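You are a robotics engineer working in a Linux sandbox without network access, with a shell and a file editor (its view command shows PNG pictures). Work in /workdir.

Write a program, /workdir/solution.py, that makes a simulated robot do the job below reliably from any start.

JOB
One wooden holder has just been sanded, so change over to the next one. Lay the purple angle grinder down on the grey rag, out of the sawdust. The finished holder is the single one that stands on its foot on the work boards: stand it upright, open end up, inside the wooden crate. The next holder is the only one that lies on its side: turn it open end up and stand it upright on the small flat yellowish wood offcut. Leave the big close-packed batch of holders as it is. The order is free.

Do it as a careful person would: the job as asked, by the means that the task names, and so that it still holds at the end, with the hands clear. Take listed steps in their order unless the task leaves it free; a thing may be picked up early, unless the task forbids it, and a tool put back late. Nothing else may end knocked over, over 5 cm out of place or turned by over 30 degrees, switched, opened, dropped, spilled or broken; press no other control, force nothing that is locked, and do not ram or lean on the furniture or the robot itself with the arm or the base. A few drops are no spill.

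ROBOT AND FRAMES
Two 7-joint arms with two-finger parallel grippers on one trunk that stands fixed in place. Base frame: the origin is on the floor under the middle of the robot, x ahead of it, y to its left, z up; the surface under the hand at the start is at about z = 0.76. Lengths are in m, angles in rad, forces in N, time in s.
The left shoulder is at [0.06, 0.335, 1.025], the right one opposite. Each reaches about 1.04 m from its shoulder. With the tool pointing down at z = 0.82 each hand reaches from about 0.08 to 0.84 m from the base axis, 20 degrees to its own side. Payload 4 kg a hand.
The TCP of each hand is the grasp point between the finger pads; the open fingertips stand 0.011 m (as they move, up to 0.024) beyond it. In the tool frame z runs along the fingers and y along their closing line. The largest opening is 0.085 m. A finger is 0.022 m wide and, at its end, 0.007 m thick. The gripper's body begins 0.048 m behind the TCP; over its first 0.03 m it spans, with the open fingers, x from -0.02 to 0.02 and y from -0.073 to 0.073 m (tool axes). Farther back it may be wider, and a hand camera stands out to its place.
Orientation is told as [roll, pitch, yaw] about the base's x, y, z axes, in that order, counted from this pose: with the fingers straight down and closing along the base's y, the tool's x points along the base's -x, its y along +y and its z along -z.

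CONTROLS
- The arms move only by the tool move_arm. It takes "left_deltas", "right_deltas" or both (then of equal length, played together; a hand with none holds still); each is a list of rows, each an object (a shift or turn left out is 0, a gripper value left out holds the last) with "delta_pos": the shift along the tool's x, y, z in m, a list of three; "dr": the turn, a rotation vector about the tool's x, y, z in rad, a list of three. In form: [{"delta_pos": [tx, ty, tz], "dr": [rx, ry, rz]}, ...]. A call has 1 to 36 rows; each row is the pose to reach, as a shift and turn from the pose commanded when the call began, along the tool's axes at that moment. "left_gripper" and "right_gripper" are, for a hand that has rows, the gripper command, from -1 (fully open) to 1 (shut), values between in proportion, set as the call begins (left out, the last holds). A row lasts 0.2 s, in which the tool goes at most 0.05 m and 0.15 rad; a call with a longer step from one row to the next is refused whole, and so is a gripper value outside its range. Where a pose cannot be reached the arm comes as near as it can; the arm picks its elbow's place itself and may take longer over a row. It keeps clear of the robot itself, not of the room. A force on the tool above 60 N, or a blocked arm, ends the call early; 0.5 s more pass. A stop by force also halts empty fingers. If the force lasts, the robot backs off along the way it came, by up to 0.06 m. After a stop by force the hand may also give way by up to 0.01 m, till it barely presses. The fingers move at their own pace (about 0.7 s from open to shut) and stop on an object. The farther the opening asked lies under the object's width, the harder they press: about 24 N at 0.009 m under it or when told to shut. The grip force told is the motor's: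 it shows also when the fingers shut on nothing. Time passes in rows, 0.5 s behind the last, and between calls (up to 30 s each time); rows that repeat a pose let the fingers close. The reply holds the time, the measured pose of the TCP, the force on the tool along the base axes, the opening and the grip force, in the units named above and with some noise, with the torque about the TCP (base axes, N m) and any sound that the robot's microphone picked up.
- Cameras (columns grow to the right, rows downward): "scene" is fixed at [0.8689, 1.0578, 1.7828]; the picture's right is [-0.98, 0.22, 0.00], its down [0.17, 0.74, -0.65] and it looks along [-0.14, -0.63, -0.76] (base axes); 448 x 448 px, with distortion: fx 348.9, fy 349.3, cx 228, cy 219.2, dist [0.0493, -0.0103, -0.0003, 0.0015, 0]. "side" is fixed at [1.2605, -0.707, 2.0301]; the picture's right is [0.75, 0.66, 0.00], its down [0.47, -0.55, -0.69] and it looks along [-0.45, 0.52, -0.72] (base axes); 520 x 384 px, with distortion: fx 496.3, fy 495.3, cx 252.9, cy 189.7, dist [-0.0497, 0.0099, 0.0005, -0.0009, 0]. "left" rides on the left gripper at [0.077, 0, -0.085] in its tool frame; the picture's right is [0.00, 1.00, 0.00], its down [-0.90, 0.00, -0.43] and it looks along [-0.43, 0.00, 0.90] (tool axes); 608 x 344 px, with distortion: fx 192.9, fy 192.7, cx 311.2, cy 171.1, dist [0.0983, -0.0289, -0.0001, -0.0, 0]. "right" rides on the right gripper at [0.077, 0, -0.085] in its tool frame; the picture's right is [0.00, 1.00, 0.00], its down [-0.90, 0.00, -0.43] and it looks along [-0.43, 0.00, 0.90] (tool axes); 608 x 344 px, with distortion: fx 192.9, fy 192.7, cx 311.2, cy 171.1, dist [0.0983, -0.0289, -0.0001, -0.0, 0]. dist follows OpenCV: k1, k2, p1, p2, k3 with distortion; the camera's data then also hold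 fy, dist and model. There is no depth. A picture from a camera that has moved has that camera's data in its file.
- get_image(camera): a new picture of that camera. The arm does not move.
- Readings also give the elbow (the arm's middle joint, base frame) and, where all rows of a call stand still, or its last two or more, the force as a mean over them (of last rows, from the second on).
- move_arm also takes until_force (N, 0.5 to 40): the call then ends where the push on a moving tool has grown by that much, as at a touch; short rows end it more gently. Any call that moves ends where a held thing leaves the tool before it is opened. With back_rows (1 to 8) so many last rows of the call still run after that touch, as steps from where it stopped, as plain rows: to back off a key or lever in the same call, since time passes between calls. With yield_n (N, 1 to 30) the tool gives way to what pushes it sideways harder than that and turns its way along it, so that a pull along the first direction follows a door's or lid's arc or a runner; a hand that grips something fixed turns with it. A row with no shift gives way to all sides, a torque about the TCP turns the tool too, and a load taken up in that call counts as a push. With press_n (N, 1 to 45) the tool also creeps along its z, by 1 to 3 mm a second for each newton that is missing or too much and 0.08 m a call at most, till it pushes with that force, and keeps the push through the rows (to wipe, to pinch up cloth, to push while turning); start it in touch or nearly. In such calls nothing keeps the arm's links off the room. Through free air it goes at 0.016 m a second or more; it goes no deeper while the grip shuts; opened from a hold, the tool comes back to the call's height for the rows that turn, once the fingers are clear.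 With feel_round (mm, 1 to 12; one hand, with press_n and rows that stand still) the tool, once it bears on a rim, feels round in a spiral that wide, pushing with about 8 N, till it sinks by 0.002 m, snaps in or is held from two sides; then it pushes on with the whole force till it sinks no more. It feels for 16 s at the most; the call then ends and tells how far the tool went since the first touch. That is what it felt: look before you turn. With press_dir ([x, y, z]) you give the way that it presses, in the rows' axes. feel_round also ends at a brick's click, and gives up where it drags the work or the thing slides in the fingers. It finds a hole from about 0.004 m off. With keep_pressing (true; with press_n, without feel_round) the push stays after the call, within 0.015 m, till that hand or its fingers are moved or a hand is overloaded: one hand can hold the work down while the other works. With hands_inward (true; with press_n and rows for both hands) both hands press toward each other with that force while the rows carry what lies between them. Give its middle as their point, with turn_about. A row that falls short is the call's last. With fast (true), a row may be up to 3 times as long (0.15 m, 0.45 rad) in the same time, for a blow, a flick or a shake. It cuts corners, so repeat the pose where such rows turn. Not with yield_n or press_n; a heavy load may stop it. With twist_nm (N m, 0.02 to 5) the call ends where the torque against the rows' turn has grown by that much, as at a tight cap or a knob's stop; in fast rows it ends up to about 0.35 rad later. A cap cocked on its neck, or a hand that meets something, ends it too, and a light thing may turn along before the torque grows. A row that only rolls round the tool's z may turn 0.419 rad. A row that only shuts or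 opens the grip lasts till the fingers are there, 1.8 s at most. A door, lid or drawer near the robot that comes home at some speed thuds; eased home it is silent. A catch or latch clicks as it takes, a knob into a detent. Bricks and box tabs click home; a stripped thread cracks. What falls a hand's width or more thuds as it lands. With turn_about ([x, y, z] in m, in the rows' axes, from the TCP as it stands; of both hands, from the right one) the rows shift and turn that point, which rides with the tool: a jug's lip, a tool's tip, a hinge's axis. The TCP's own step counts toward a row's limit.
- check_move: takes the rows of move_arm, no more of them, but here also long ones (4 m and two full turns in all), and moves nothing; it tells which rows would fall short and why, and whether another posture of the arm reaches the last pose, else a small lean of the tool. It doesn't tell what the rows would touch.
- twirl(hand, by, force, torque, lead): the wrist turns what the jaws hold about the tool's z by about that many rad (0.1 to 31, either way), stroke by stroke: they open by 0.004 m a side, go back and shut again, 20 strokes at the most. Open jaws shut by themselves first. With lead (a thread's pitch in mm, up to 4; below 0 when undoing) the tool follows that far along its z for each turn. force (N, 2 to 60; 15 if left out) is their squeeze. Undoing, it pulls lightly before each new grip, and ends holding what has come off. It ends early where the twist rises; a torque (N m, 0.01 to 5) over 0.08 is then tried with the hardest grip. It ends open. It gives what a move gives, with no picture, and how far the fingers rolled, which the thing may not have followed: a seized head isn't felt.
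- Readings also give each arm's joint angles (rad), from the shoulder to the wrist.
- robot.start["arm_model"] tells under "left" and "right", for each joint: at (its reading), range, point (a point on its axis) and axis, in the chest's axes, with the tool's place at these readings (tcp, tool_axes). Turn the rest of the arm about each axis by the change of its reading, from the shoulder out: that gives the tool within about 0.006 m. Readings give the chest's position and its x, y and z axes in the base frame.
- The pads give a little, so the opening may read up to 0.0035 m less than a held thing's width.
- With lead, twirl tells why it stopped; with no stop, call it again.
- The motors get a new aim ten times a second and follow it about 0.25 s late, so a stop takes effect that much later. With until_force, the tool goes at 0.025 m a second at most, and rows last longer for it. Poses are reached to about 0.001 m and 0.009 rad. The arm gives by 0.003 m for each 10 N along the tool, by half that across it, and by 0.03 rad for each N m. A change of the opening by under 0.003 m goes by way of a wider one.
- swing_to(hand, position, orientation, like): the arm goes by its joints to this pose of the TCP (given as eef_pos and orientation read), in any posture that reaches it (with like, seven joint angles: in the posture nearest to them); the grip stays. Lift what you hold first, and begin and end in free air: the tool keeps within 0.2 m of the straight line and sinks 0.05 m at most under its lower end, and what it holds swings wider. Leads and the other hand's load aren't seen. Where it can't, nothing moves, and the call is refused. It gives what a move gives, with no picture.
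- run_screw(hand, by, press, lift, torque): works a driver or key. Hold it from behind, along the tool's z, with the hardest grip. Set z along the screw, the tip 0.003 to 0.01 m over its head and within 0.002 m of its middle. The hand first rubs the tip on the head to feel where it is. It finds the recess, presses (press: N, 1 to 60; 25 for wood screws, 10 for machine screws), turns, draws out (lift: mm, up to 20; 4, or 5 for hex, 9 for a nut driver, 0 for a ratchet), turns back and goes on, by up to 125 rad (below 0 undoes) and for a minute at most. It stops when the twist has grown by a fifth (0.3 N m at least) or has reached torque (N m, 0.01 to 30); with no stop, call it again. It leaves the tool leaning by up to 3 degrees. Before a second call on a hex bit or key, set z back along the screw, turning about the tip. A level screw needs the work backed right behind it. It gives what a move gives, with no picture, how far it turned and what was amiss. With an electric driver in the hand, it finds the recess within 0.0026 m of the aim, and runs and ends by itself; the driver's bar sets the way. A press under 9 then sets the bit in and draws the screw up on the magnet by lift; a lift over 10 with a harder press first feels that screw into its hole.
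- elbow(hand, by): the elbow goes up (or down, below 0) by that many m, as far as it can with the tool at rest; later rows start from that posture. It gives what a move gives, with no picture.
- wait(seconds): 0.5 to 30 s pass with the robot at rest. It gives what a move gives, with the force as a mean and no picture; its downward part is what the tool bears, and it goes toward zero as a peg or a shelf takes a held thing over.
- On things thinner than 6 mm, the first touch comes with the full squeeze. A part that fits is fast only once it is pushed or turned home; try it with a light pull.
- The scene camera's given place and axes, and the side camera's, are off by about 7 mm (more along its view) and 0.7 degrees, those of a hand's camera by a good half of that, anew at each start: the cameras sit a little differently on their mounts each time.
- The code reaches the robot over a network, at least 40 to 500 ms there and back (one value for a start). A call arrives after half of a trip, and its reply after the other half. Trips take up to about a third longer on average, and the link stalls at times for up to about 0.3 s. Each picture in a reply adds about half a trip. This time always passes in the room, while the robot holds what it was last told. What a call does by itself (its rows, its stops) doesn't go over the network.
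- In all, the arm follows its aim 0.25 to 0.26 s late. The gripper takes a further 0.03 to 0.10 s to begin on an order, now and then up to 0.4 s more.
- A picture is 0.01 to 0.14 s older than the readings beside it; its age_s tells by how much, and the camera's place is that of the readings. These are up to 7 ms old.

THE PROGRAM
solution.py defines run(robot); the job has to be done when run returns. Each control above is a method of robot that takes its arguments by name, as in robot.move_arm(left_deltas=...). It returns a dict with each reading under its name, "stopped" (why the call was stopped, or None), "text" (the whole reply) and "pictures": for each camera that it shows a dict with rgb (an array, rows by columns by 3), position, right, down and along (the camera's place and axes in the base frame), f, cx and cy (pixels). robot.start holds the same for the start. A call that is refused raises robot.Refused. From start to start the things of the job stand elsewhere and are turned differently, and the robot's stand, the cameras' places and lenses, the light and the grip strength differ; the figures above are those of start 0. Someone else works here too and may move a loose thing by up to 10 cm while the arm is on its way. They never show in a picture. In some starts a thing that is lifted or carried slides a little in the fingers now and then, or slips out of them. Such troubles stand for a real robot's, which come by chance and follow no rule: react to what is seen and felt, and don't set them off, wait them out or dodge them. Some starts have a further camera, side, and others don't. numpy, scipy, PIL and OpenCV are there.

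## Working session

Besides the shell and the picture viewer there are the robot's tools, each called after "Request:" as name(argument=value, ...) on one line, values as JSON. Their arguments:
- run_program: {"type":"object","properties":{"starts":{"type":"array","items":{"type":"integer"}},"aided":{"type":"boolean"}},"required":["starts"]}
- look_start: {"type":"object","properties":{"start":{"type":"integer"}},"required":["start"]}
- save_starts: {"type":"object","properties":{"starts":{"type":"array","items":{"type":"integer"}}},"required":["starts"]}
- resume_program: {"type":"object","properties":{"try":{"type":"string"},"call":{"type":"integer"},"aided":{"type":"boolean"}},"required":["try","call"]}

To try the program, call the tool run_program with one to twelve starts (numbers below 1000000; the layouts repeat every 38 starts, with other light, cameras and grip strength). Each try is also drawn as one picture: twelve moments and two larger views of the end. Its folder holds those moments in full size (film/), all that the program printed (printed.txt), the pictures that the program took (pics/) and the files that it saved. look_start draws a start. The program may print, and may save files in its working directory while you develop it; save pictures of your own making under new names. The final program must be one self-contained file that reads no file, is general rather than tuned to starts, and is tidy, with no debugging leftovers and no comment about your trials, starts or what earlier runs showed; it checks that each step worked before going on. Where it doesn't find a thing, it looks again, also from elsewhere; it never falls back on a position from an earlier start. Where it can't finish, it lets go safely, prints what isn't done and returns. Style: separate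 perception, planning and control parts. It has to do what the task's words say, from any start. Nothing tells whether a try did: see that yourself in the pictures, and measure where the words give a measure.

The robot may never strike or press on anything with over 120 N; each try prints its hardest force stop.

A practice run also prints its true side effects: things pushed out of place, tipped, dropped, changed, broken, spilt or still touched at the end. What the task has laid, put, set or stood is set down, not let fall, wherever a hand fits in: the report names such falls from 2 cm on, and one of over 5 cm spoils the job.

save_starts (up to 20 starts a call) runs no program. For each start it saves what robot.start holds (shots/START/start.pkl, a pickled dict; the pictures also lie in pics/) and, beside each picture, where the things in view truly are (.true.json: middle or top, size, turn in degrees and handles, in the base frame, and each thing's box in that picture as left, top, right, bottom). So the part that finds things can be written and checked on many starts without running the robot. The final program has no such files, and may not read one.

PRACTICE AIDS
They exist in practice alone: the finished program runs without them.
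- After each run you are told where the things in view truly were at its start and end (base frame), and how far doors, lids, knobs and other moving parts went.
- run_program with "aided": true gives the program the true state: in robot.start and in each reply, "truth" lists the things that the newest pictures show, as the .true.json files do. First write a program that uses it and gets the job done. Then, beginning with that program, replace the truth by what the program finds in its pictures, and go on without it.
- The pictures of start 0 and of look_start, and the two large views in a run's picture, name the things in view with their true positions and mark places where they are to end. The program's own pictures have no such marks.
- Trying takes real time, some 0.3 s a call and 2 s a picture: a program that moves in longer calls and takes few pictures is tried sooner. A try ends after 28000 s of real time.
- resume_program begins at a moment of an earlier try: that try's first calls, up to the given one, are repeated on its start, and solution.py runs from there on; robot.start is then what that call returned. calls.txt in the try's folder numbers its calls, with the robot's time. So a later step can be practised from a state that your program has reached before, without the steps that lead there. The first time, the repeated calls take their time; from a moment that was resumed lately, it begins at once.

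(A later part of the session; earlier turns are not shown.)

```bash
cd /workdir && cat src/10_base.py src/60_arm.py
```

```text
"""Change-over at a sanding bench.

The finished holder goes upright into the crate, the lying holder upright onto
the offcut, and the angle grinder onto the rag.

Parts: shapes and frames, perception, planning, control, and the job itself.
Lengths are in metres and angles in radians, in the robot's base frame.
"""
import copy
import itertools
from contextlib import suppress
from dataclasses import dataclass, replace
from functools import cached_property

import cv2
import numpy as np
from scipy.optimize import least_squares
from scipy.spatial.transform import Rotation, Slerp

# =============================================================================
# Shapes and frames
# =============================================================================

UP = np.array([0.0, 0.0, 1.0])
deg = np.radians

HOLDER_HALF = 0.059            # half the length, from the middle to foot or mouth
HOLDER_FOOT = 0.029            # half the width at the foot
HOLDER_MOUTH = 0.035           # half the width at the mouth
HOLDER_WALL = 0.005
HOLDER_FLOOR = -0.044          # the inner floor, along the axis
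HOLDER_GROOVES = (-0.034, -0.018, 0.018, 0.034)    # pale rings, along the axis
STANCES = ("standing", "lying", "inverted")
HOLDER_TAPER = np.arctan((HOLDER_MOUTH - HOLDER_FOOT) / (2 * HOLDER_HALF))

CRATE_HALF = np.array([0.20, 0.15])
CRATE_HEIGHT = 0.21
CRATE_WALL = 0.012
CRATE_POST = 0.025
CRATE_FLOOR = 0.012

OFFCUT_HEIGHT = 0.022
OFFCUT_OUTLINE = np.array([(-45, 17), (-3, 44), (35, 39), (41, 11), (37, -28), (-2, -39), (-38, -27)]) / 1000

# The grinder's x runs along its body towards the head, its y towards the sanding pad.
GRINDER_RADIUS = 0.030
GRINDER_TAIL, GRINDER_SEAM, GRINDER_NECK, GRINDER_NOSE = -0.122, -0.027, 0.090, 0.153
GRINDER_PAD = np.array([0.122, 0.058, 0.0])
GRINDER_PAD_RADIUS = 0.055
GRINDER_LYING_HEIGHT = 0.034   # of its axis

MAX_OPENING = 0.085

NAMES = {"finished": "finished holder", "next": "next holder", "grinder": "grinder", "crate": "crate",
         "offcut": "offcut"}


class Trouble(Exception):
    """A step did not work out; the job decides whether to try it again."""


class NoPlan(Trouble):
    """A step cannot be done as things stand."""


def unit(v):
    return np.asarray(v, float) / np.linalg.norm(v)


def wrap(angle, period=2 * np.pi):
    return (angle + period / 2) % period - period / 2


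def level(heading):
    """The horizontal unit vector with this heading."""
    return np.array([np.cos(heading), np.sin(heading), 0.0])


def heading_of(v):
    return np.arctan2(v[..., 1], v[..., 0])


def gap(a, b):
    """The horizontal distance between two points."""
    return np.linalg.norm(np.asarray(a)[..., :2] - np.asarray(b)[..., :2], axis=-1)


def turn(rotvec):
    return cv2.Rodrigues(np.asarray(rotvec, float))[0]


def rotvec_of(R):
    return Rotation.from_matrix(R).as_rotvec()


class Pose:
    """A rigid frame, or an array of them: the columns of R are the axes, p is the origin."""

    def __init__(self, p=(0.0, 0.0, 0.0), R=np.eye(3)):
        self.p = np.array(p, float)
        self.R = np.array(np.broadcast_to(R, self.p.shape + (3,)), float)

    @classmethod
    def stack(cls, poses):
        return cls([pose.p for pose in poses], [pose.R for pose in poses])

    def __getitem__(self, index):
        return Pose(self.p[index], self.R[index])

    def __len__(self):
        return len(self.p)

    def __matmul__(self, other):
        return Pose(self.p + (self.R @ other.p[..., None])[..., 0], self.R @ other.R)

    def inverse(self):
        return Pose(-self.R.T @ self.p, self.R.T)

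    def place(self, points):
        """Points of this frame in the base frame."""
        origin = self.p if self.p.ndim == 1 else self.p[..., None, :]
        return np.asarray(points) @ np.swapaxes(self.R, -1, -2) + origin

    def local(self, points):
        return (np.asarray(points) - self.p) @ self.R

    def shifted(self, by):
        return Pose(self.p + by, self.R)

    def backed(self, distance):
        return self.shifted(-distance * self.z)

    def spun(self, angle):
        """Turned about the vertical through its origin."""
        return Pose(self.p, turn(angle * UP) @ self.R)

    @property
    def z(self):
        return self.R[..., 2]

    @property
    def yaw(self):
        return heading_of(self.R[..., 0])


def flat_pose(x, y, z, yaw):
    return Pose((x, y, z), turn(yaw * UP))


def tool_axes(heading, lean, roll=0.0):
    """A tool that points down, leaning towards a heading, with its camera on top."""
    z = np.sin(lean) * level(heading) - np.cos(lean) * UP
    x = np.cos(lean) * level(heading) + np.sin(lean) * UP
    return np.column_stack([x, np.cross(z, x), z]) @ turn(roll * UP)


def in_crate(crate, points):
    return np.all(np.abs(crate.local(points)[..., :2]) < CRATE_HALF, -1)


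def holder_width(along):
    """Half the holder's width at this distance from its middle towards the mouth."""
    return (HOLDER_FOOT + HOLDER_MOUTH) / 2 + along * np.tan(HOLDER_TAPER)


def holder_pose(stance, x, y, yaw, ground):
    """A holder at rest; its z runs from foot to mouth. Lying, yaw is the heading of z."""
    if stance == "standing":
        return flat_pose(x, y, ground + HOLDER_HALF, yaw)
    if stance == "inverted":
        return Pose((x, y, ground + HOLDER_HALF), turn(yaw * UP) @ turn([np.pi, 0, 0]))
    return Pose((x, y, ground + holder_width(0.0)),
                turn(yaw * UP) @ turn([0, np.pi / 2 - HOLDER_TAPER, 0]))


def stance_of(pose):
    return "standing" if pose.z[2] > 0.7 else "inverted" if pose.z[2] < -0.7 else "lying"


def hand_balls(opening):
    """The hand and wrist as balls (x, y, z, radius) in the tool frame."""
    half = opening / 2
    tip = 0.011 + 0.013 * (1 - (opening / MAX_OPENING) ** 2)
    balls = []
    for sx, sy in itertools.product((-1, 1), repeat=2):
        for back in (0.004, 0.014, 0.024, 0.034):
            balls.append((sx * 0.007, sy * (half + 0.004), tip - back, 0.004))
        balls += [(sx * 0.005, sy * (half + 0.009), tip - 0.044, 0.010),
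                  (sx * 0.005, sy * (half + 0.018), tip - 0.060, 0.013),
                  (sx * 0.006, sy * (half * 0.6 + 0.012), -0.056, 0.013),
                  (sx * 0.005, sy * (half * 0.3 + 0.044), -0.082, 0.015)]
    balls += [(0.0, y, -0.069, 0.021) for y in (-0.02, 0.0, 0.02)]
    balls += [(0.026 * np.cos(a), 0.026 * np.sin(a), -0.092, 0.012)
              for a in np.arange(12) * np.pi / 6]
    balls += [(0.0, 0.0, z, 0.040) for z in np.arange(-0.12, -0.27, -0.02)]
    balls += [(0.0, 0.0, -0.31, 0.065)]
    return np.array(balls)


CAMERA_BALLS = np.array([(x, y, z, 0.02) for y in (-0.028, 0.0, 0.028)
                         for x, z in ((0.088, -0.100), (0.07, -0.118), (0.05, -0.135))])


# =============================================================================
# Control
# =============================================================================

TOOL_DOWN = np.diag([-1.0, 1.0, -1.0])
ROW_SHIFT, ROW_TURN = 0.030, 0.10
CALL_ROWS = 30
CALL_SIZE = 13          # in full-sized rows: the elbow sags as the tool moves, and is raised between calls
SWING_HEIGHT = 1.18


class Shortfall(Trouble):
    """The arm cannot follow a way in its present posture."""


class Arm:
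    """One arm with its gripper and camera, and its latest readings."""

    def __init__(self, robot, side):
        self.robot, self.side = robot, side
        self.reach = Reach(robot.start, side)
        self.home = Pose((0.45, 0.46 * self.reach.mirror, 1.20), tool_axes(0.0, deg(30)))
        self.mount = Pose()
        self._read(robot.start)

    def _read(self, reply):
        def reading(name):
            return np.array(reply[f"{self.side}_{name}"], float)

        axes = Rotation.from_euler("xyz", reading("orientation")).as_matrix() @ TOOL_DOWN
        self.pose, self.joints, self.elbow = Pose(reading("eef_pos"), axes), reading("joint angles"), reading("elbow")
        self.force = reading("mean force" if f"{self.side}_mean force" in reply else "force")
        self.width = float(reading("width"))
        self.stopped = reply.get("stopped")

    def _command(self, control, **arguments):
        try:
            self._read(control(**arguments))
        except self.robot.Refused as refusal:
            raise Shortfall(f"the robot refused: {refusal}") from refusal

    def _rows(self, poses):
        return {f"{self.side}_deltas": [{"delta_pos": self.pose.local(pose.p).tolist(),
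                                         "dr": rotvec_of(self.pose.R.T @ pose.R).tolist()} for pose in poses]}

    def _straight(self, goal):
        return self.reach.within(between(self.pose, goal, np.linspace(0, 1, 40)))

    @staticmethod
    def _calls(leg, pace):
        """The leg cut into calls, each an array of poses for rows that ease in and out."""
        spins = Rotation.from_matrix(leg.R)
        sizes = np.maximum(np.linalg.norm(np.diff(leg.p, axis=0), axis=1) / ROW_SHIFT,
                           (spins[1:] * spins[:-1].inv()).magnitude() / ROW_TURN) / pace
        progress = np.r_[0, np.cumsum(sizes + 1e-6)]
        calls = int(np.ceil(progress[-1] / min(CALL_ROWS, CALL_SIZE / pace)))
        rows = np.arange(int(np.ceil(progress[-1] / calls)) + 2)
        speeds = np.minimum(1, np.minimum(rows + 1, len(rows) - rows) / 2.5)
        for call in range(calls):
            at = np.minimum((call + np.cumsum(speeds) / speeds.sum()) / calls, 1) * progress[-1]
            yield Pose(np.transpose([np.interp(at, progress, v) for v in leg.p.T]),
                       Slerp(progress, spins)(at).as_matrix())

    def _check_stop(self):
        if self.stopped:
            raise Trouble(f"the arm was stopped: {self.stopped}")

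    def _run(self, poses):
        self._command(self.robot.move_arm, **self._rows(poses))
        self._check_stop()
        if np.linalg.norm(self.pose.p - poses[-1].p) > 0.025 or angle_between(self.pose, poses[-1]) > 0.2:
            raise Shortfall("the arm fell short")

    def move(self, goal, pace=1.0):
        for poses in self._calls(self._straight(goal), pace):
            self._run(poses)

    def shift(self, by, pace=1.0):
        self.move(self.pose.shifted(by), pace)

    def feel_towards(self, goal, force, pace=0.2):
        """Creeps to the goal; tells whether a touch of that force ended the move."""
        for poses in self._calls(self._straight(goal), pace):
            self._command(self.robot.move_arm, until_force=force, **self._rows(poses))
            if self.stopped:
                return True
        return False

    def _check_way(self, poses):
        try:
            reply = self.robot.check_move(**self._rows(poses))
        except self.robot.Refused as refusal:
            raise Shortfall(f"the robot refused: {refusal}") from refusal
        if any("fall short" in key for key in reply):
            raise Shortfall("the arm would fall short")

    def _raise_elbow(self):
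        if np.linalg.norm(self.elbow - self.reach.elbow(self.pose)) > 0.06:
            try:
                self._command(self.robot.elbow, hand=self.side, by=0.3)
            except Shortfall:
                return
            self._check_stop()

    def _follow(self, legs, pace):
        for leg in legs:
            if np.linalg.norm(leg.p - self.pose.p, axis=1).max() > 0.002 or angle_between(leg[-1], self.pose) > 0.015:
                for poses in self._calls(leg, pace):
                    self._check_way(poses)
                    self._run(poses)
                    self._raise_elbow()

    def high(self, pose):
        return self.reach.within(pose.shifted(max(SWING_HEIGHT - pose.p[2], 0) * UP), 0.03)

    def swing(self, goal):
        """Goes by its joints into the posture with the elbow up. Both ends must be high above the bench."""
        self._command(self.robot.swing_to, hand=self.side, position=goal.p.tolist(),
                      orientation=Rotation.from_matrix(goal.R @ TOOL_DOWN).as_euler("xyz").tolist(),
                      like=self.reach.joints(goal).tolist())
        self._check_stop()

    def _unwind(self, goal, balls, boxes, pace):
        """Rises, and swings into a fresh posture above the goal; by way of home if it has to."""
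        ways = [[self._straight(clear), self.reach.within(between(clear, self.high(clear), np.linspace(0, 1, 20)))]
                for clear in (self.pose, self.pose.backed(0.06))]
        self._follow(max(ways, key=lambda legs: min(0.02, *(clearance(leg, balls, boxes).min() for leg in legs))), pace)
        try:
            self.swing(self.high(goal))
        except Shortfall:
            with suppress(Shortfall):
                self._follow([self._straight(Pose(self.home.p, self.pose.R))], pace)
            self.swing(self.home)

    def travel(self, goal, balls, boxes, then=None, pace=1.0):
        """Goes to the goal clear of the boxes, in a posture from which the pose `then` can be reached."""
        for attempt in range(3):
            with suppress(Shortfall):
                if attempt:
                    self._unwind(goal, balls, boxes, pace)
                self._follow(plan_route(self.reach, self.pose, self.joints, goal, balls, boxes), pace)
                if then is not None:
                    self._check_way(between(goal, then, (0.5, 1)))
                return
        raise Trouble("the arm cannot get there")

    def open_to(self, opening):
        """Sets the fingers; 0 shuts them on whatever is between them."""
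        self._command(self.robot.move_arm, **self._rows([self.pose] * 5),
                      **{f"{self.side}_gripper": 1 - 2 * min(opening / MAX_OPENING, 1.0)})

    def sink(self, by):
        """Goes a small step down and stays there a moment, for a steady reading of the force."""
        self._command(self.robot.move_arm, **self._rows([self.pose.shifted(-by * UP)] * 4))

    def look(self, load=None):
        """A view from the hand's camera; `load` are the balls of a held thing that hides part of it."""
        picture = self.robot.get_image(camera=self.side)["pictures"][self.side]
        balls = hand_balls(self.width)
        view = View(picture, balls if load is None else np.vstack([balls, load]))
        view.pose = view.given @ self.mount
        return view
```

```bash
cd /workdir && cat src/50_plan.py src/52_holder.py
```

```text
# =============================================================================
# Planning: reach, clearance and routes
# =============================================================================

APPROACH = 0.09         # the hand comes in, and backs out, this far along its fingers
LEAST_CLEARANCE = 0.010
GOOD_CLEARANCE = 0.035
SHOULDER_TORQUE = 34.8                # N m
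ARM_WEIGHTS = (19.4, 18.9, 10.4)      # N: the arm's own weight, shared out to elbow, wrist and TCP
FOREARM_BALL = np.array([(0.0, 0.0, 0.0, 0.055)])


@dataclass
class Box:
    pose: Pose
    half: tuple
    flare: float = 0.0    # how much wider it gets per unit of its height

    def distance(self, points):
        x, y, z = np.moveaxis(self.pose.local(points), -1, 0)
        wider = self.flare * np.clip(z, -self.half[2], self.half[2])
        x, y, z = np.abs(x) - self.half[0] - wider, np.abs(y) - self.half[1] - wider, np.abs(z) - self.half[2]
        outside = np.sqrt(x.clip(0) ** 2 + y.clip(0) ** 2 + z.clip(0) ** 2)
        return outside + np.minimum(np.maximum(np.maximum(x, y), z), 0)


def holder_boxes(holder):
    return [Box(holder, (holder_width(0.0), holder_width(0.0), HOLDER_HALF), np.tan(HOLDER_TAPER))]


def crate_boxes(crate):
    (x, y), z, wall, post = CRATE_HALF, CRATE_HEIGHT / 2, CRATE_WALL / 2, CRATE_POST / 2
    parts = [((side * (x - wall), 0, z), (wall, y, z)) for side in (-1, 1)]
    parts += [((0, side * (y - wall), z), (x, wall, z)) for side in (-1, 1)]
    parts += [((a * (x - CRATE_WALL - post), b * (y - CRATE_WALL - post), z), (post, post, z))
              for a in (-1, 1) for b in (-1, 1)]
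    return [Box(crate @ Pose(centre), half) for centre, half in parts]


def grinder_boxes(grinder):
    return [Box(grinder @ Pose(((GRINDER_TAIL + 0.06) / 2, 0, 0)), ((0.06 - GRINDER_TAIL) / 2, 0.031, 0.033)),
            Box(grinder @ Pose(((GRINDER_NOSE + 0.06) / 2, 0, 0)), ((GRINDER_NOSE - 0.06) / 2, 0.04, 0.04)),
            Box(grinder @ Pose(GRINDER_PAD), (GRINDER_PAD_RADIUS, 0.016, GRINDER_PAD_RADIUS))]


def offcut_boxes(offcut):
    return [Box(offcut @ Pose((0, 0, OFFCUT_HEIGHT / 2)), (0.041, 0.041, OFFCUT_HEIGHT / 2))]


def rag_middle(rag):
    return rag.mean(0)


def rag_boxes(rag, ground):
    (x, y), size, angle = cv2.minAreaRect(rag.astype(np.float32))
    return [Box(flat_pose(x, y, ground + 0.015, deg(angle)), (size[0] / 2 - 0.015, size[1] / 2 - 0.015, 0.015))]


HOLDER_BALLS = np.array([(a * (holder_width(z) - 0.008), b * (holder_width(z) - 0.008), z, 0.009)
                         for a, b in itertools.product((-1, 0, 1), repeat=2)
                         for z in (-0.05, -0.025, 0.0, 0.025, 0.05)])
GRINDER_BALLS = np.array(
    [(x, 0, 0, 0.032) for x in np.arange(GRINDER_TAIL + 0.025, GRINDER_NOSE - 0.02, 0.025)]
    + [(*(GRINDER_PAD + 0.042 * np.array([np.cos(a), 0, np.sin(a)])), 0.014) for a in np.arange(10) * np.pi / 5])


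def balls_in(frame, balls):
    return np.column_stack([frame.place(balls[:, :3]), balls[:, 3]])


def clearance(poses, balls, boxes):
    """For each pose, the least distance between balls that ride with it and the boxes."""
    centres = poses.place(balls[:, :3])
    least = np.full(centres.shape[:-2], 1.0)
    low, high = centres.reshape(-1, 3).min(0), centres.reshape(-1, 3).max(0)
    for box in boxes:
        if np.linalg.norm(box.pose.p - box.pose.p.clip(low, high)) < np.linalg.norm(box.half) + 0.15:
            least = np.minimum(least, np.min(box.distance(centres) - balls[:, 3], -1))
    return least


def tightness(clear, least=LEAST_CLEARANCE, good=GOOD_CLEARANCE):
    """A cost: 0 with good clearance, 1 with the least allowed, infinite below it."""
    return np.where(clear < least, np.inf, ramp(clear, good, least) ** 2)


@dataclass
class Scene:
    """What is known of the bench."""

    ground: float
    crate: Pose
    finished: Pose
    next: Pose
    offcut: Pose
    grinder: Pose
    rag: np.ndarray
    bench: BenchMap

    def boxes(self, *without):
        """Boxes round all that a hand must keep clear of, but for the parts named."""
        parts = {"bench": [Box(Pose((0.8, 0.3, self.ground - 0.5)), (1.0, 1.5, 0.492))],
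                 "crate": crate_boxes(self.crate), "finished": holder_boxes(self.finished),
                 "next": holder_boxes(self.next), "offcut": offcut_boxes(self.offcut),
                 "grinder": grinder_boxes(self.grinder), "rag": rag_boxes(self.rag, self.ground)}
        return [box for name, boxes in parts.items() if name not in without for box in boxes]


class Reach:
    """What one arm can reach with its elbow up."""

    def __init__(self, start, side):
        model = start["arm_model"][side]
        self.side = side
        self.mirror = 1 if side == "left" else -1
        joints = np.array([model["point"][1], model["point"][3], model["point"][5], model["tcp"]])
        self.shoulder = np.array(start["chest position"]) + np.array(start["chest axes"]).T @ joints[0]
        self.upper, self.fore, self.hand = np.linalg.norm(np.diff(joints, axis=0), axis=1)
        self.nearest, self.farthest = 0.29, self.upper + self.fore - 0.008

    def _span(self, tool):
        return tool.backed(self.hand).p - self.shoulder

    def joints(self, tool, like=None):
        """The joint angles; of the wrist's two postures, the less wound one, or the one nearer to `like`."""
        span = self._span(tool)
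        length, heading = np.linalg.norm(span, axis=-1), heading_of(span)
        a, b = self.upper, self.fore
        elbow = np.pi - np.arccos(np.clip((a * a + b * b - length ** 2) / (2 * a * b), -1, 1))
        lift = np.arccos(span[..., 2] / length) - np.arccos(
            np.clip((a * a + length ** 2 - b * b) / (2 * a * length), -1, 1))
        angles = np.stack([heading, lift + elbow], -1)
        forearm = Rotation.from_euler("ZY", angles.reshape(-1, 2)).as_matrix().reshape(tool.R.shape)
        m = np.swapaxes(forearm, -1, -2) @ tool.R * (-1, -1, 1)
        wrist = np.stack([self.mirror * np.arctan2(m[..., 1, 2], m[..., 0, 2]), np.arccos(m[..., 2, 2].clip(-1, 1)),
                          self.mirror * np.arctan2(m[..., 2, 1], -m[..., 2, 0])], -1)
        flipped = wrap(wrist * (1, -1, 1) + (np.pi, 0, np.pi))
        if like is None:
            flip = np.abs(flipped[..., ::2]).max(-1) + 1.0 < np.abs(wrist[..., ::2]).max(-1)
        else:
            wrist, flipped = (like[4:] + wrap(angles - like[4:]) for angles in (wrist, flipped))
            flip = np.abs(flipped - like[4:]).sum(-1) < np.abs(wrist - like[4:]).sum(-1)
        return np.concatenate([np.stack([-self.mirror * heading, lift, 0 * lift, elbow], -1),
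                               np.where(flip[..., None], flipped, wrist)], -1)

    def tools(self, joints):
        """The tool's poses at rows of joint angles."""
        heading, lift, elbow = -self.mirror * joints[:, 0], joints[:, 1], joints[:, 3]
        upper, fore = (Rotation.from_euler("ZY", np.column_stack([heading, pitch])) for pitch in (lift, lift + elbow))
        R = (fore * Rotation.from_euler("ZYZ", joints[:, 4:] * (self.mirror, 1, self.mirror))).as_matrix() * (-1, -1, 1)
        return Pose(self.shoulder + upper.apply(self.upper * UP) + fore.apply(self.fore * UP), R).backed(-self.hand)

    def way(self, start, goal, like):
        """Close-set poses from start to goal: straight, or joint by joint where the wrist would wind up."""
        count = 3 + int(np.linalg.norm(goal.p - start.p) / 0.012 + angle_between(start, goal) / 0.06)
        straight = self.within(between(start, goal, np.linspace(0, 1, count)))
        first, last = self.joints(start, like), self.joints(goal)
        joints = self.joints(straight, (first + last) / 2)
        if np.abs(np.diff(np.vstack([first, joints, last]), axis=0)).max() < 0.25 and np.abs(joints[:, 5]).max() < 2.0:
            return straight
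        return self.tools(np.linspace(first, last, 3 + int(np.abs(last - first).sum() / 0.05)))

    def cost(self, tool):
        """How awkward a pose is; infinite if it is out of reach."""
        length, q = np.linalg.norm(self._span(tool), axis=-1), self.joints(tool)
        roll, bend = np.abs(q[..., 4::2]).max(-1), np.abs(q[..., 5])
        cost = (0.5 * ramp(length, self.farthest - 0.03, self.farthest) ** 2 + ramp(length, 0.40, self.nearest) ** 2
                + 0.08 * roll + ramp(roll, 1.9, 2.7) + ramp(bend, 1.6, 1.95) + 0.4 * ramp(q[..., 5], 0.4, 0.0)
                + ramp(np.abs(q[..., 0]), 1.2, 2.0))
        able = (length > self.nearest) & (length < self.farthest) & (roll < 2.7) & (bend < 1.95)
        return np.where(able, cost, np.inf)

    def elbow(self, tool):
        swing, lift = np.moveaxis(self.joints(tool)[..., :2] * (-self.mirror, 1), -1, 0)
        return self.shoulder + self.upper * np.stack(
            [np.sin(lift) * np.cos(swing), np.sin(lift) * np.sin(swing), np.cos(lift)], -1)

    def payload(self, tool):
        """The weight that the shoulder's motor can lift at this pose, besides the arm's own."""
        points = [self.elbow(tool), tool.backed(self.hand).p, tool.p]
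        outward = self._span(tool) * (1, 1, 0)
        outward /= np.linalg.norm(outward, axis=-1, keepdims=True)
        levers = [np.sum((point - self.shoulder) * outward, -1) for point in points]
        return (SHOULDER_TORQUE - np.tensordot(ARM_WEIGHTS, levers, 1)) / np.maximum(levers[-1], 0.1)

    def within(self, tool, margin=0.0):
        """The pose, shifted level towards or away from the shoulder if it is out of reach."""
        span = self._span(tool)
        flat = np.linalg.norm(span[..., :2], axis=-1)
        limits = [np.sqrt(np.maximum(r * r - span[..., 2] ** 2, 0.01))
                  for r in (self.nearest - 0.01 + margin, self.farthest + 0.002 - margin)]
        return tool.shifted(span * (1, 1, 0) * (np.clip(flat, *limits) / flat - 1)[..., None])

    def heading_to(self, point):
        return heading_of(np.asarray(point)[..., :2] - self.shoulder[:2])


def whole_hand(opening=MAX_OPENING, load=None):
    return np.vstack([hand_balls(opening), CAMERA_BALLS] + ([] if load is None else [load]))


def access_cost(reach, tools, boxes, opening=MAX_OPENING):
    """The cost of coming in to each of these poses along the fingers, or of backing out of it."""
    cost = reach.cost(tools)
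    hand = whole_hand(opening)
    worst = np.zeros_like(cost)
    for back in (0.0, APPROACH / 2, APPROACH):
        able = np.isfinite(cost + worst)
        if able.any():
            worst[able] = np.maximum(worst[able], tightness(clearance(tools[able].backed(back), hand, boxes)))
    able = np.isfinite(cost + worst)
    if able.any():
        wrist, elbow = tools[able].backed(reach.hand).p, reach.elbow(tools[able])
        forearm = Pose([wrist + share * (elbow - wrist) for share in (0.25, 0.5, 0.75)])
        worst[able] += tightness(clearance(forearm, FOREARM_BALL, boxes).min(0))
    return cost + worst + 0.3 * reach.cost(reach.within(tools.backed(APPROACH)))


def between(start, end, shares):
    """Poses on the straight way from one to the other."""
    shares = np.asarray(shares, float)[:, None]
    spin = Rotation.from_rotvec(shares * rotvec_of(end.R @ start.R.T)).as_matrix()
    return Pose(start.p + shares * (end.p - start.p), spin @ start.R)


def angle_between(a, b):
    return np.linalg.norm(rotvec_of(a.R.T @ b.R))


def plan_route(reach, start, like, goal, balls, boxes):
    """Legs to the goal, each an array of close-set poses: up, across and down, as low as is safe."""
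    def straight(a, b):
        return reach.within(between(a, b, np.linspace(0, 1, 3 + int(np.linalg.norm(b.p - a.p) / 0.012))))

    def room(leg):
        return clearance(leg, balls, boxes).min()

    leaving, arriving = (min(room(end), GOOD_CLEARANCE) - 0.003 for end in (start, goal))
    direct = reach.way(start, goal, like)
    if np.linalg.norm(direct.p - start.p, axis=1).max() < 0.06 and room(direct) >= min(leaving, arriving):
        return [direct]
    best, best_slack = None, -np.inf
    for height in np.arange(min(start.p[2], goal.p[2]), max(1.30, start.p[2] + 0.01), 0.02):
        for back in (0.0, 0.06):
            a, b = (end.backed(back * (end.p[2] < height)) for end in (start, goal))
            a, b = (reach.within(end.shifted(max(height - end.p[2], 0) * UP)) for end in (a, b))
            legs = [straight(start, a), reach.way(a, b, like), straight(b, goal)]
            slack = min(room(legs[0]) - leaving, room(legs[1]) - GOOD_CLEARANCE + 0.005, room(legs[2]) - arriving)
            if slack >= 0:
                return legs
            if slack > best_slack:
                best, best_slack = legs, slack
    if best_slack < min(0.002 - min(leaving, arriving), -0.002):
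        raise Trouble("no clear way")
    return best


def out_of_sight(tools, points, balls, crate):
    """For each tool pose, the share of the points that its camera cannot see past the hand, its load and the crate."""
    cameras = tools @ CAMERA_IN_TOOL
    rays = (points - cameras.p[:, None]) @ cameras.R
    hidden = (np.abs(rays[..., 0]) > 1.3 * rays[..., 2]) | (np.abs(rays[..., 1]) > 0.8 * rays[..., 2])
    rays /= np.linalg.norm(rays, axis=-1, keepdims=True)
    for centre, radius in zip(CAMERA_IN_TOOL.local(balls[:, :3]), balls[:, 3] + 0.008):
        if centre[2] > 0.02:
            hidden |= rays @ centre > np.sqrt(max(centre @ centre - radius ** 2, 0))
    if crate is not None:
        hidden |= [hidden_by(crate, eye, points) for eye in cameras.p]
    return hidden.mean(1)


def outline_points(scene, name):
    """Some points round a thing that a picture of it should show."""
    if name == "crate":
        return scene.crate.place([(*corner, CRATE_HEIGHT + 0.001) for corner, _ in rectangle(*CRATE_HALF)]
                                 + [(*np.add(*side) / 2, CRATE_HEIGHT + 0.001) for side in rectangle(*CRATE_HALF)])
    middle = np.r_[rag_middle(scene.rag), scene.ground] if name == "rag" else getattr(scene, name).p
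    radius = 0.11 if name in ("rag", "grinder") else 0.045
    return middle + radius * np.array([level(a) for a in np.arange(8) * np.pi / 4]) + 0.02 * UP


def brink_cost(scene, points):
    """What is carried is kept over the bench, where it can be picked up again if it slips."""
    return 4 * ramp(scene.bench.margin(points), 0.07, 0.0)


def plan_viewpoints(reach, like, scene, name, distance, count, opening, load):
    """Tool poses from which the camera has a thing in plain view, from well apart."""
    balls = whole_hand(opening, load)
    points = outline_points(scene, name)
    target = points.mean(0)
    options = []
    for side, slant, raised in itertools.product(deg(np.arange(-80, 81, 20)), deg((0, 15, 30, 45)), deg((15, 0))):
        heading = reach.heading_to(target) + side
        axes = tool_axes(heading, slant + raised)
        eye = target - distance * (np.sin(slant) * level(heading) - np.cos(slant) * UP)
        options.append(Pose(eye - axes @ CAMERA_IN_TOOL.p, axes))
    tools = reach.within(Pose.stack(options), 0.03)
    eyes, joints = (tools @ CAMERA_IN_TOOL).p, reach.joints(tools)
    cost = (reach.cost(tools) + tightness(clearance(tools, balls, scene.boxes()), 0.03, 0.06)
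            + 4 * out_of_sight(tools, points, balls, scene.crate) + (load is not None) * brink_cost(scene, tools.p))
    chosen = []
    while len(chosen) < count and np.isfinite(cost.min()):
        best = np.argmin(cost + 0.15 * np.abs(joints - like).sum(1))
        chosen.append(tools[best])
        like, cost = joints[best], cost + 3 * ramp(np.linalg.norm(eyes - eyes[best], axis=1), 0.7 * distance, 0)
    return chosen


def plan_glance(reach, scene, name, tool, balls, boxes):
    """A pose near the tool's from which the camera sees a support past the held thing."""
    forward = unit((tool.z + tool.R[:, 0]) * (1, 1, 0))
    across = np.cross(UP, forward)
    heights = (0.23, 0.28) if name == "crate" else (0.04, 0.08, 0.13)
    options, detours = [], []
    for back, side, up, yaw, dip in itertools.product((0, 0.06, 0.12, 0.18), (0, 0.08, -0.08), heights,
                                                      deg((0, 22, -22, 45, -45)), deg((0, 20, 40, 55))):
        shift = side * across - back * forward + up * UP
        options.append(Pose(tool.p + shift, turn(yaw * UP) @ turn(dip * across) @ tool.R))
        detours.append(4 * np.linalg.norm(shift) + 0.8 * np.hypot(yaw, dip))
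    tools = Pose.stack(options)
    cost = (reach.cost(tools) + tightness(clearance(tools, balls, boxes), 0.02, 0.05) + brink_cost(scene, tools.p)
            + 10 * out_of_sight(tools, outline_points(scene, name), balls, scene.crate) + detours)
    if not np.isfinite(cost.min()):
        raise Trouble(f"no place to look at the {NAMES[name]} from")
    return tools[np.argmin(cost)]


@dataclass
class Transfer:
    """Take a thing with the tool at `pick` and bring it to `target`: by a "slide", to a "rest", or to its "place"."""

    pick: Pose
    target: Pose
    kind: str


def plan_slide(reach, scene, name, balls, picks, pick_costs, onward_cost):
    """A straight slide of a thing along the boards, to where the cost of going on with it is least."""
    thing, things = getattr(scene, name), scene.boxes(name, "bench")
    grips = thing.inverse() @ picks
    at_first = min(clearance(thing, balls, things), 0.010) - 0.002
    best, plan = np.inf, None
    for heading in deg(np.arange(0, 360, 7.5)):
        targets = Pose(thing.p + np.outer(np.arange(0.02, 0.36, 0.02), level(heading)), thing.R)
        room = np.minimum.accumulate(clearance(targets, balls, things))
        cost = 5 * gap(targets.p, thing.p) + tightness(room, at_first, 0.03) + brink_cost(scene, targets.p)
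        hopeful = cost + pick_costs.min() < best
        if not hopeful.any():
            continue
        targets = targets[hopeful]
        cost = ((cost[hopeful] + onward_cost(targets))[:, None] + pick_costs
                + access_cost(reach, targets[:, None] @ grips, scene.boxes(name, "rag")))
        if cost.min() < best:
            best = cost.min()
            target, grip = np.unravel_index(np.argmin(cost), cost.shape)
            plan = Transfer(picks[grip], targets[target], "slide")
    if plan is None:
        raise NoPlan(f"the {NAMES[name]} cannot be lifted where it is, and there is no room to slide it")
    return plan


# =============================================================================
# Planning: moving a holder
# =============================================================================

REGRIP_COST = 2.0


@dataclass
class Places:
    """Poses at which a holder may be put down, with a cost for each."""

    poses: Pose
    costs: np.ndarray


def holder_grips():
    """Grips across two opposite walls, in the holder's frame, with their costs."""
    grips, costs = [], []
    palm = hand_balls(0.066)
    palm = palm[np.abs(palm[:, 1]) < 0.03]
    for lean in (0, 10, 20, 25, 30, 35, 40, 45, 50, 55, 60, 65, 70, 80, 90, 100, 110, 120, 130, 140, 150, 165):
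        spots = (0.042, 0.030) if lean < 70 else (0.030, 0.0) if lean <= 100 else (-0.02, -0.04)
        for along, back, roll in itertools.product(spots, (0.0, 0.012), (0.0, np.pi)):
            grip = Pose(along * UP, tool_axes(0.0, deg(lean), roll)).backed(back)
            if clearance(grip, palm, holder_boxes(Pose())) > 0.006 and grip.p[2] < 0.046:
                grips.append(grip)
                costs.append(15 * back + 8 * abs(along) + 0.1 * (roll > 0))
    return Pose.stack(grips), np.array(costs)


GRIPS, GRIP_COSTS = holder_grips()
QUARTERS = Pose.stack([Pose(R=turn(k * np.pi / 2 * UP)) for k in range(4)])


def from_above(tools):
    return (tools.z[..., 2] < -0.15) & (np.abs(tools.R[..., 2, 1]) < 0.6)


def holder_access(reach, holders, grips, boxes):
    """Costs [pose, quarter turn, grip] of the open hand coming to holders at these poses."""
    cost = np.full((len(holders), 4, len(grips)), np.inf)
    for k in range(4):
        tools = (holders @ QUARTERS[k])[:, None] @ grips
        usable = from_above(tools)
        if usable.any():
            tools = tools[usable]
            cost[:, k][usable] = access_cost(reach, tools, boxes) + 0.3 * ramp(tools.R[:, 2, 0], 0.0, -0.5)
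    return cost


def holder_picks(reach, holder, boxes, slants):
    """For each grip, the cost and the tool pose of its best pick; it may be turned by one of the slants."""
    best, picks = np.full(len(GRIPS), np.inf), Pose(GRIPS.p, GRIPS.R)
    hand = hand_balls(MAX_OPENING)
    for slant, k in itertools.product(slants, range(4)):
        tools = holder @ QUARTERS[k] @ GRIPS
        tools, slant_cost = Pose(tools.p, turn(slant) @ tools.R), 8 * np.linalg.norm(slant)
        usable = from_above(tools) & (best > slant_cost)
        if not usable.any():
            continue
        tools, cost = tools[usable], np.full(len(GRIPS), np.inf)
        room = np.min([clearance(tools.backed(back), hand, holder_boxes(holder))
                       for back in np.arange(0, 0.06, 0.01)], 0)
        cost[usable] = (access_cost(reach, tools, boxes) + tightness(room, 0.002, 0.007) + slant_cost
                        + 0.6 * ramp(tools.R[:, 2, 0], 0.0, -0.5))
        better = cost < best
        best[better] = cost[better]
        picks.p[better], picks.R[better] = tools.p[better[usable]], tools.R[better[usable]]
    return best + GRIP_COSTS, picks


def plan_holder_slide(reach, scene, name):
    """For a holder that cannot be gripped squarely where it is: a slide in a slanted grip to where it can."""
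    holder, boxes = getattr(scene, name), scene.boxes(name)
    angles = deg((0, 6, -6, 12, -12, 16, -16, 20, -20, 25, -25))
    rolls = angles if stance_of(holder) == "lying" else [0.0]
    costs, picks = holder_picks(reach, holder, boxes, [spin * UP + roll * holder.z for spin in angles for roll in rolls])
    if not np.isfinite(costs).any():
        raise NoPlan("the holder cannot be gripped where it is")

    def onward_cost(targets):
        clutter = np.min(gap(targets.p[:, None], scene.bench.bare), 1, initial=0.1) * ~in_crate(scene.crate, targets.p)
        return np.min(holder_access(reach, targets, GRIPS[::3], boxes) + GRIP_COSTS[::3], (1, 2)) + 20 * clutter

    few = np.argsort(costs)[:8]
    return plan_slide(reach, scene, name, HOLDER_BALLS, picks[few], costs[few], onward_cost)


def best_places(reach, places, grips, boxes):
    """For each grip, the cost and the holder's pose of its best placing."""
    cost = holder_access(reach, places.poses, grips, boxes) + places.costs[:, None, None]
    cost = cost.reshape(-1, len(grips))
    index, quarter = np.divmod(cost.argmin(0), 4)
    return cost.min(0), places.poses[index] @ QUARTERS[quarter]


def crate_places(reach, scene):
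    """Upright on the crate's floor, the middle preferred."""
    spots = scene.crate.place(list(itertools.product(np.linspace(-0.12, 0.12, 13), np.linspace(-0.08, 0.08, 9), [0])))
    spots = spots[np.argsort(gap(spots, reach.shoulder))[:70]]
    poses = Pose.stack([holder_pose("standing", x, y, reach.heading_to((x, y)) + side, scene.ground + CRATE_FLOOR)
                        for x, y, _ in spots for side in deg((0, 18, -18, 36, -36))])
    room = clearance(poses, HOLDER_BALLS, crate_boxes(scene.crate))
    return Places(poses, 2 * gap(poses.p, scene.crate.p) + tightness(room, 0.015, 0.04))


def offcut_places(reach, scene):
    """Upright on the middle of the offcut; square with it, all four feet bear best."""
    turns = deg(np.arange(-45, 45, 7.5))
    return Places(Pose.stack([holder_pose("standing", *scene.offcut.p[:2], scene.offcut.yaw + angle,
                                          scene.ground + OFFCUT_HEIGHT) for angle in turns]), 0.5 * np.abs(turns))


def resting_places(reach, scene, name, stance, count=12):
    """On bare boards well within reach, for putting a holder down in between."""
    holder = getattr(scene, name)
    spots = np.column_stack([scene.bench.bare, np.full(len(scene.bench.bare), scene.ground + 0.02)])
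    room = clearance(Pose(spots), np.zeros((1, 4)), scene.boxes(name, "bench"))
    cost = (tightness(room, 0.08, 0.16) + gap(spots, holder.p) + 3 * np.abs(gap(spots, reach.shoulder) - 0.58)
            + np.where(in_crate(scene.crate, spots), np.inf, 0))
    poses = []
    while count and np.isfinite(cost.min()):
        spot = spots[np.argmin(cost)]
        cost[gap(spots, spot) < 0.06] = np.inf
        count -= 1
        poses += [holder_pose(stance, *spot[:2], yaw, scene.ground)
                  for yaw in deg(np.arange(0, 360 if stance == "lying" else 90, 15))]
    if not poses:
        raise NoPlan("no bare spot on the boards")
    poses = Pose.stack(poses)
    room = clearance(Pose(poses.p), np.zeros((1, 4)), scene.boxes(name, "bench"))
    return Places(poses, gap(poses.p, holder.p) + 0.5 * tightness(room, 0.05, 0.16))


def plan_holder(reach, scene, name, places):
    """The next transfer of a holder towards the places: directly, or to a rest where it can be taken anew."""
    holder, boxes = getattr(scene, name), scene.boxes(name)
    pick_cost, picks = holder_picks(reach, holder, boxes, np.outer(deg((0, 4, -4, 8, -8)), UP))
    if not np.isfinite(pick_cost).any():
        return plan_holder_slide(reach, scene, name)
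    place_cost, targets = best_places(reach, places, GRIPS, boxes)
    if not np.isfinite(place_cost).any():
        raise NoPlan("the holder's place cannot be reached")
    grip = np.argmin(pick_cost + place_cost)
    direct = pick_cost[grip] + place_cost[grip]
    plan = Transfer(picks[grip], targets[grip], "place")
    if direct < REGRIP_COST + pick_cost.min() + (place_cost + GRIP_COSTS).min():
        return plan

    takes = np.nonzero(pick_cost < pick_cost.min() + 1.5)[0]
    gives = np.nonzero(place_cost < place_cost.min() + 1.0)[0]
    rests = resting_places(reach, scene, name, "standing" if stance_of(holder) == "standing" else "lying")
    onward = holder_access(reach, rests.poses, GRIPS[gives], boxes) + (place_cost + GRIP_COSTS)[gives]
    tools = (rests.poses[:, None] @ QUARTERS)[:, :, None] @ GRIPS[takes]
    turning = np.arccos(np.clip((np.sum(tools.R * picks.R[takes], (-1, -2)) - 1) / 2, -1, 1))
    cost = (REGRIP_COST + pick_cost[takes] + holder_access(reach, rests.poses, GRIPS[takes], boxes) + 0.2 * turning
            + (rests.costs + onward.min((1, 2)).clip(max=20))[:, None, None])
    if not np.isfinite(min(cost.min(), direct)):
        raise NoPlan("no room to take the holder anew")
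    if direct < cost.min():
        return plan
    rest, quarter, take = np.unravel_index(np.argmin(cost), cost.shape)
    return Transfer(picks[takes[take]], rests.poses[rest] @ QUARTERS[quarter], "rest")


def plan_placing(reach, scene, name, places, grip):
    """The best of the places for a holder that is held with this grip."""
    cost, targets = best_places(reach, places, Pose.stack([grip]), scene.boxes(name))
    if not np.isfinite(cost[0]):
        raise Trouble("the holder cannot be put there as it is held")
    return targets[0]
```

```bash
cd /workdir && cat src/54_crate.py src/56_grinder.py src/70_look.py
```

```text
# =============================================================================
# Planning: drawing a far crate within reach, and pushing it back
# =============================================================================

CRATE_RIM_BALLS = np.array([(*(a + (b - a) * share), z, 0.001) for a, b in np.array(rectangle(*CRATE_HALF))
                            for share in np.arange(0, 1, 0.05) for z in (0.015, 0.06)])
CRATE_GRIPS = GRIPS[(GRIPS.z[:, 2] < -0.45) & (GRIPS.R[:, 2, 0] >= 0)]


def wall_middle(crate, outward):
    """The outer middle of the wall that faces most nearly this way, at the boards, and its normal."""
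    k = np.argmax([level(crate.yaw + k * np.pi / 2) @ outward for k in range(4)])
    normal = level(crate.yaw + k * np.pi / 2)
    return crate.p + CRATE_HALF[k % 2] * normal, normal


def hand_at_wall(reach, scene, outward, inside):
    """A pose of the shut hand a little off the top slat, inside or outside the wall, as steep as it can reach."""
    middle, normal = wall_middle(scene.crate, outward)
    aside = wrap(reach.heading_to(middle) - heading_of(-normal))
    options, costs = [], []
    for lean, share, off in itertools.product(deg(np.arange(15, 56, 5)), (0, 0.3, 0.6, 1), np.arange(0.02, 0.085, 0.004)):
        options.append(Pose(middle + (-off if inside else off) * normal + (CRATE_HEIGHT - 0.018) * UP,
                            tool_axes(heading_of(-normal) + share * aside, lean)))
        costs.append(lean + 0.3 * abs(share * aside) + 5 * off)
    tools = Pose.stack(options)
    cost = reach.cost(tools) + costs + tightness(clearance(tools, whole_hand(0.0), scene.boxes()), 0.008, 0.009)
    if not np.isfinite(cost.min()):
        raise NoPlan("the crate's wall cannot be reached")
    return tools[np.argmin(cost)]


def can_draw(reach, scene, outward):
    try:
        hand_at_wall(reach, scene, outward, True)
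    except NoPlan:
        return False
    return True


def plan_crate_pull(reach, scene):
    """The shift of the crate that best brings its floor within reach; zero if none is needed."""
    def placing_cost(shift):
        moved = replace(scene, crate=scene.crate.shifted(shift))
        return best_places(reach, crate_places(reach, moved), CRATE_GRIPS, moved.boxes("finished"))[0].min()

    best_shift = np.zeros(3)
    best = placing_cost(best_shift)
    others = scene.boxes("crate", "bench")
    towards = unit((reach.shoulder - scene.crate.p) * (1, 1, 0))
    for normal in (level(scene.crate.yaw + k * np.pi / 2) for k in range(4)):
        if normal @ towards < 0.4 or not can_draw(reach, scene, normal):
            continue
        for distance in np.arange(0.02, 0.21, 0.02):
            room = clearance(scene.crate.shifted(distance * normal), CRATE_RIM_BALLS, others)
            cost = 1.0 + 3 * distance + tightness(room, 0.008, 0.025)
            if cost >= best:
                break
            cost += placing_cost(distance * normal)
            if cost < best:
                best, best_shift = cost, distance * normal
    if not np.isfinite(best):
        raise NoPlan("the crate's floor is out of reach, and there is no room to draw it nearer")
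    return best_shift


# =============================================================================
# Planning: moving the grinder
# =============================================================================

GRINDER_BALANCE = 0.030        # its centre of weight, along its axis
GRINDER_WEIGHT = 15.5          # N
GRINDER_CARRY_HEIGHT = 0.075   # above where it lies
GRINDER_BEARINGS = np.array([GRINDER_PAD, (GRINDER_TAIL + 0.025, 0, 0), (GRINDER_NECK, 0, 0)])
CORD_BALLS = np.array([(GRINDER_TAIL - back, 0, 0, radius) for back, radius in ((0.03, 0.02), (0.07, 0.04))])


def axis_frame(grinder):
    """The grinder's frame without its roll about its own axis."""
    return flat_pose(*grinder.p, grinder.yaw)


def grinder_grips(grinder, spots):
    """Grips across the body at these spots along it, in the grinder's frame, with their costs.

    A steeper lean would bring the palm onto the switch."""
    grips, costs = [], []
    for along, lean, tip, roll in itertools.product(spots, deg((-10, 0, 10, 15, 20, 24, 28)), deg((0, -8, 8)), (0, np.pi)):
        grips.append(Pose((along, 0, 0), turn([tip, 0, 0]) @ tool_axes(0.0, lean, roll)))
        costs.append(ramp(lean, deg(15), deg(30)) ** 2 + 3 * abs(tip) + 0.3 * (roll > 0) + 5 * abs(along - spots[0]))
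    return grinder.inverse() @ axis_frame(grinder) @ Pose.stack(grips), np.array(costs)


def carrying_grips(grinder):
    """At the centre of weight, or just behind the switch if that has rolled to the side."""
    switch_aside = abs(grinder.R[2, 2]) < 0.75
    return grinder_grips(grinder, [0.012 if switch_aside else GRINDER_BALANCE])


def carrying_cost(reach, tools, boxes):
    spare = np.minimum(reach.payload(tools), reach.payload(tools.shifted(GRINDER_CARRY_HEIGHT * UP))) - GRINDER_WEIGHT
    return access_cost(reach, tools, boxes) + tightness(spare, 1.0, 3.0)


def plan_grinder_placing(reach, scene, grips):
    """For each grip, the cost and the grinder's pose of its best placing: with as much of it on the cloth as may be."""
    outline = cv2.convexHull(scene.rag.astype(np.float32))
    targets, costs = [], []
    for spin, dx, dy in itertools.product(deg(np.arange(-70, 91, 10)), *[np.linspace(-0.03, 0.03, 7)] * 2):
        target = Pose((*(rag_middle(scene.rag) + (dx, dy)), scene.ground + GRINDER_LYING_HEIGHT),
                      scene.grinder.spun(spin).R)
        margins = [cv2.pointPolygonTest(outline, (x, y), True) for x, y, _ in target.place(GRINDER_BEARINGS)]
        targets.append(target)
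        costs.append(0.3 * abs(spin) + 15 * np.hypot(dx, dy) + ramp(np.array(margins), 0.015, -0.035).sum())
    targets, things = Pose.stack(targets), scene.boxes("grinder", "rag", "bench")
    costs += (tightness(clearance(targets, GRINDER_BALLS, things), 0.012, 0.05)
              + 2 * ramp(clearance(targets, CORD_BALLS, things), 0.04, -0.02))
    cost = carrying_cost(reach, targets[:, None] @ grips, scene.boxes("grinder", "rag")) + costs[:, None]
    return cost.min(0), targets[cost.argmin(0)]


def plan_grinder_slide(reach, scene):
    """A slide that brings the grinder near enough for the arm to lift it."""
    lifts, lift_cost = carrying_grips(scene.grinder)

    def onward_cost(targets):
        return np.min(carrying_cost(reach, targets[:, None] @ lifts, scene.boxes("grinder")) + lift_cost, 1)

    grips, costs = grinder_grips(scene.grinder, [GRINDER_BALANCE - 0.02, -0.01, -0.035])
    picks = scene.grinder @ grips
    costs += access_cost(reach, picks, scene.boxes("grinder", "rag"))
    return plan_slide(reach, scene, "grinder", GRINDER_BALLS, picks, costs, onward_cost)


def plan_grinder(reach, scene):
    """The next transfer of the grinder: onto the rag if the arm can lift it where it lies, else a slide."""
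    grips, cost = carrying_grips(scene.grinder)
    picks = scene.grinder @ grips
    cost += carrying_cost(reach, picks, scene.boxes("grinder", "rag"))
    if not np.isfinite(cost).any():
        return plan_grinder_slide(reach, scene)
    place_cost, targets = plan_grinder_placing(reach, scene, grips)
    grip = np.argmin(cost + place_cost)
    if not np.isfinite(cost[grip] + place_cost[grip]):
        raise NoPlan("the rag cannot be reached with the grinder")
    return Transfer(picks[grip], targets[grip], "place")


# =============================================================================
# Looking about: the camera is taken to where the scene needs checking
# =============================================================================

# Tool places (x, y, z, heading, lean, roll; degrees) from which the left hand's camera covers the bench.
SURVEY = [(0.42, 0.50, 1.14, -40, 20, 0), (0.40, 0.65, 1.12, 40, 20, 0), (0.55, 0.85, 1.12, 20, 35, 0),
          (0.72, 0.65, 1.20, 10, 50, 0), (0.72, 0.35, 1.20, 35, 45, 0), (0.82, 0.22, 1.12, -10, 50, 0),
          (0.70, -0.02, 1.10, -5, 40, -30), (0.52, 0.18, 1.12, -50, 25, 0)]
SECOND_SURVEY = [(0.45, 0.30, 1.15, 0, 20, 0), (0.70, 0.10, 1.15, -30, 40, 0), (0.90, 0.35, 1.15, 0, 60, 0),
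                 (0.85, 0.70, 1.18, 25, 60, 0), (0.62, 0.75, 1.15, 60, 35, 0), (0.48, 0.55, 1.15, 10, 20, 0)]

MODELS = {"crate": CRATE_WIRES, "offcut": OFFCUT_WIRES, "finished": HOLDER_WIRES, "next": HOLDER_WIRES,
          "grinder": GRINDER_BODY}
LEAST_SCORE = {"crate": 0.25, "offcut": 0.35, "finished": 0.27, "next": 0.27, "grinder": 0.25}
VIEW_DISTANCE = {"crate": 0.30, "offcut": 0.28, "finished": 0.30, "next": 0.30, "grinder": 0.30, "rag": 0.34}


def trusted(name, sighting):
    if sighting is None or sighting.score < LEAST_SCORE[name]:
        raise Trouble(f"the {NAMES[name]} is not seen")
    return sighting.pose


class Lookout:
    """Keeps the scene up to date. `load` are the balls of a thing in the hand, if there is one."""

    def __init__(self, arm):
        self.arm = arm
        self.scene = None
        self.held = None

    def _view_from(self, tool, load=None):
        boxes = [] if self.scene is None else self.scene.boxes(self.held)
        self.arm.travel(tool, whole_hand(self.arm.width, load), boxes)
        return self.arm.look(load)

    def _views_from(self, tools, load=None):
        views = []
        for tool in tools:
            try:
                views.append(self._view_from(tool, load))
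            except Trouble:
                continue
        return views or [self.arm.look(load)]

    def _tour(self, places, load=None):
        return self._views_from([Pose(place[:3], tool_axes(*deg(place[3:]))) for place in places], load)

    def _close_views(self, name, count, load=None):
        arm = self.arm
        return self._views_from(plan_viewpoints(arm.reach, arm.joints, self.scene, name, VIEW_DISTANCE[name], count,
                                                arm.width, load), load)

    def survey(self):
        views = self._tour(SURVEY)
        try:
            self._first_scene(views)
        except Trouble:
            self._first_scene(views + self._tour(SECOND_SURVEY))

    def _first_scene(self, views):
        self.arm.mount, ground = calibrate(views)
        crate = trusted("crate", find_crate(views, ground))
        bench = BenchMap(views, ground, crate)
        rag = find_rag(views, ground, crate, bench)
        if rag is None:
            raise Trouble("the rag is not seen")
        holders = [trusted(name, next((sighting for sighting in find_holders(views, ground, stance, crate=crate)
                                       if not in_crate(crate, sighting.pose.p)), None))
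                   for name, stance in (("finished", "standing"), ("next", "lying"))]
        self.scene = Scene(ground, crate, *holders, trusted("offcut", find_offcut(views, ground, crate=crate)),
                           trusted("grinder", find_grinder(views, ground, crate=crate)), rag, bench)

    def _find(self, name, views, near):
        scene = self.scene
        if name == "crate":
            return find_crate(views, scene.ground, near)
        if name == "offcut":
            return find_offcut(views, scene.ground, near, scene.crate)
        if name == "grinder":
            return find_grinder(views, scene.ground, near, scene.crate)
        other = scene.next if name == "finished" else scene.finished
        found = [sighting for rise, stances in ((0.0, STANCES), (CRATE_FLOOR, STANCES), (OFFCUT_HEIGHT, STANCES[:1]))
                 if rise != CRATE_FLOOR or near is None or gap(near, scene.crate.p) < 0.35
                 for stance in stances
                 for sighting in find_holders(views, scene.ground + rise, stance, near, scene.crate, 4)
                 if in_crate(scene.crate, sighting.pose.p) == (rise == CRATE_FLOOR)
                 and gap(sighting.pose.p, other.p) > 0.05]
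        return max(found, key=lambda sighting: sighting.score, default=None)

    def locate(self, name, load=None):
        """Looks for a thing where it was last, then all over the bench."""
        views = self._close_views(name, 3, load)
        try:
            pose = trusted(name, self._find(name, views, getattr(self.scene, name).p))
        except Trouble:
            pose = trusted(name, self._find(name, views + self._tour(SECOND_SURVEY, load), None))
        setattr(self.scene, name, pose)

    def confirm(self, name, load=None, views=None):
        """Whether a picture from here shows a thing where it was, to a centimetre or so; notes where exactly."""
        known, crate = getattr(self.scene, name), None if name == "crate" else self.scene.crate
        sighting = MODELS[name].track(views or [self.arm.look(load)], known, crate)
        if sighting.score < LEAST_SCORE[name] or gap(sighting.pose.p, known.p) > 0.015:
            return False
        setattr(self.scene, name, sighting.pose)
        return True

    def inspect(self, name):
        """Goes to see whether a thing is still where it was, and finds it if not."""
        if not self.confirm(name, views=self._close_views(name, 1)):
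            self.locate(name)

    def locate_rag(self):
        scene = self.scene
        grinder = balls_in(scene.grinder, GRINDER_BALLS)
        views = [view.screened(grinder) for view in self._close_views("rag", 2)]
        rag = find_rag(views, scene.ground, scene.crate, scene.bench, rag_middle(scene.rag))
        if rag is None:
            views = self._tour(SURVEY)
            scene.bench = BenchMap(views, scene.ground, scene.crate)
            rag = find_rag(views, scene.ground, scene.crate, scene.bench)
        if rag is None:
            raise Trouble("the rag is not seen")
        scene.rag = rag
```

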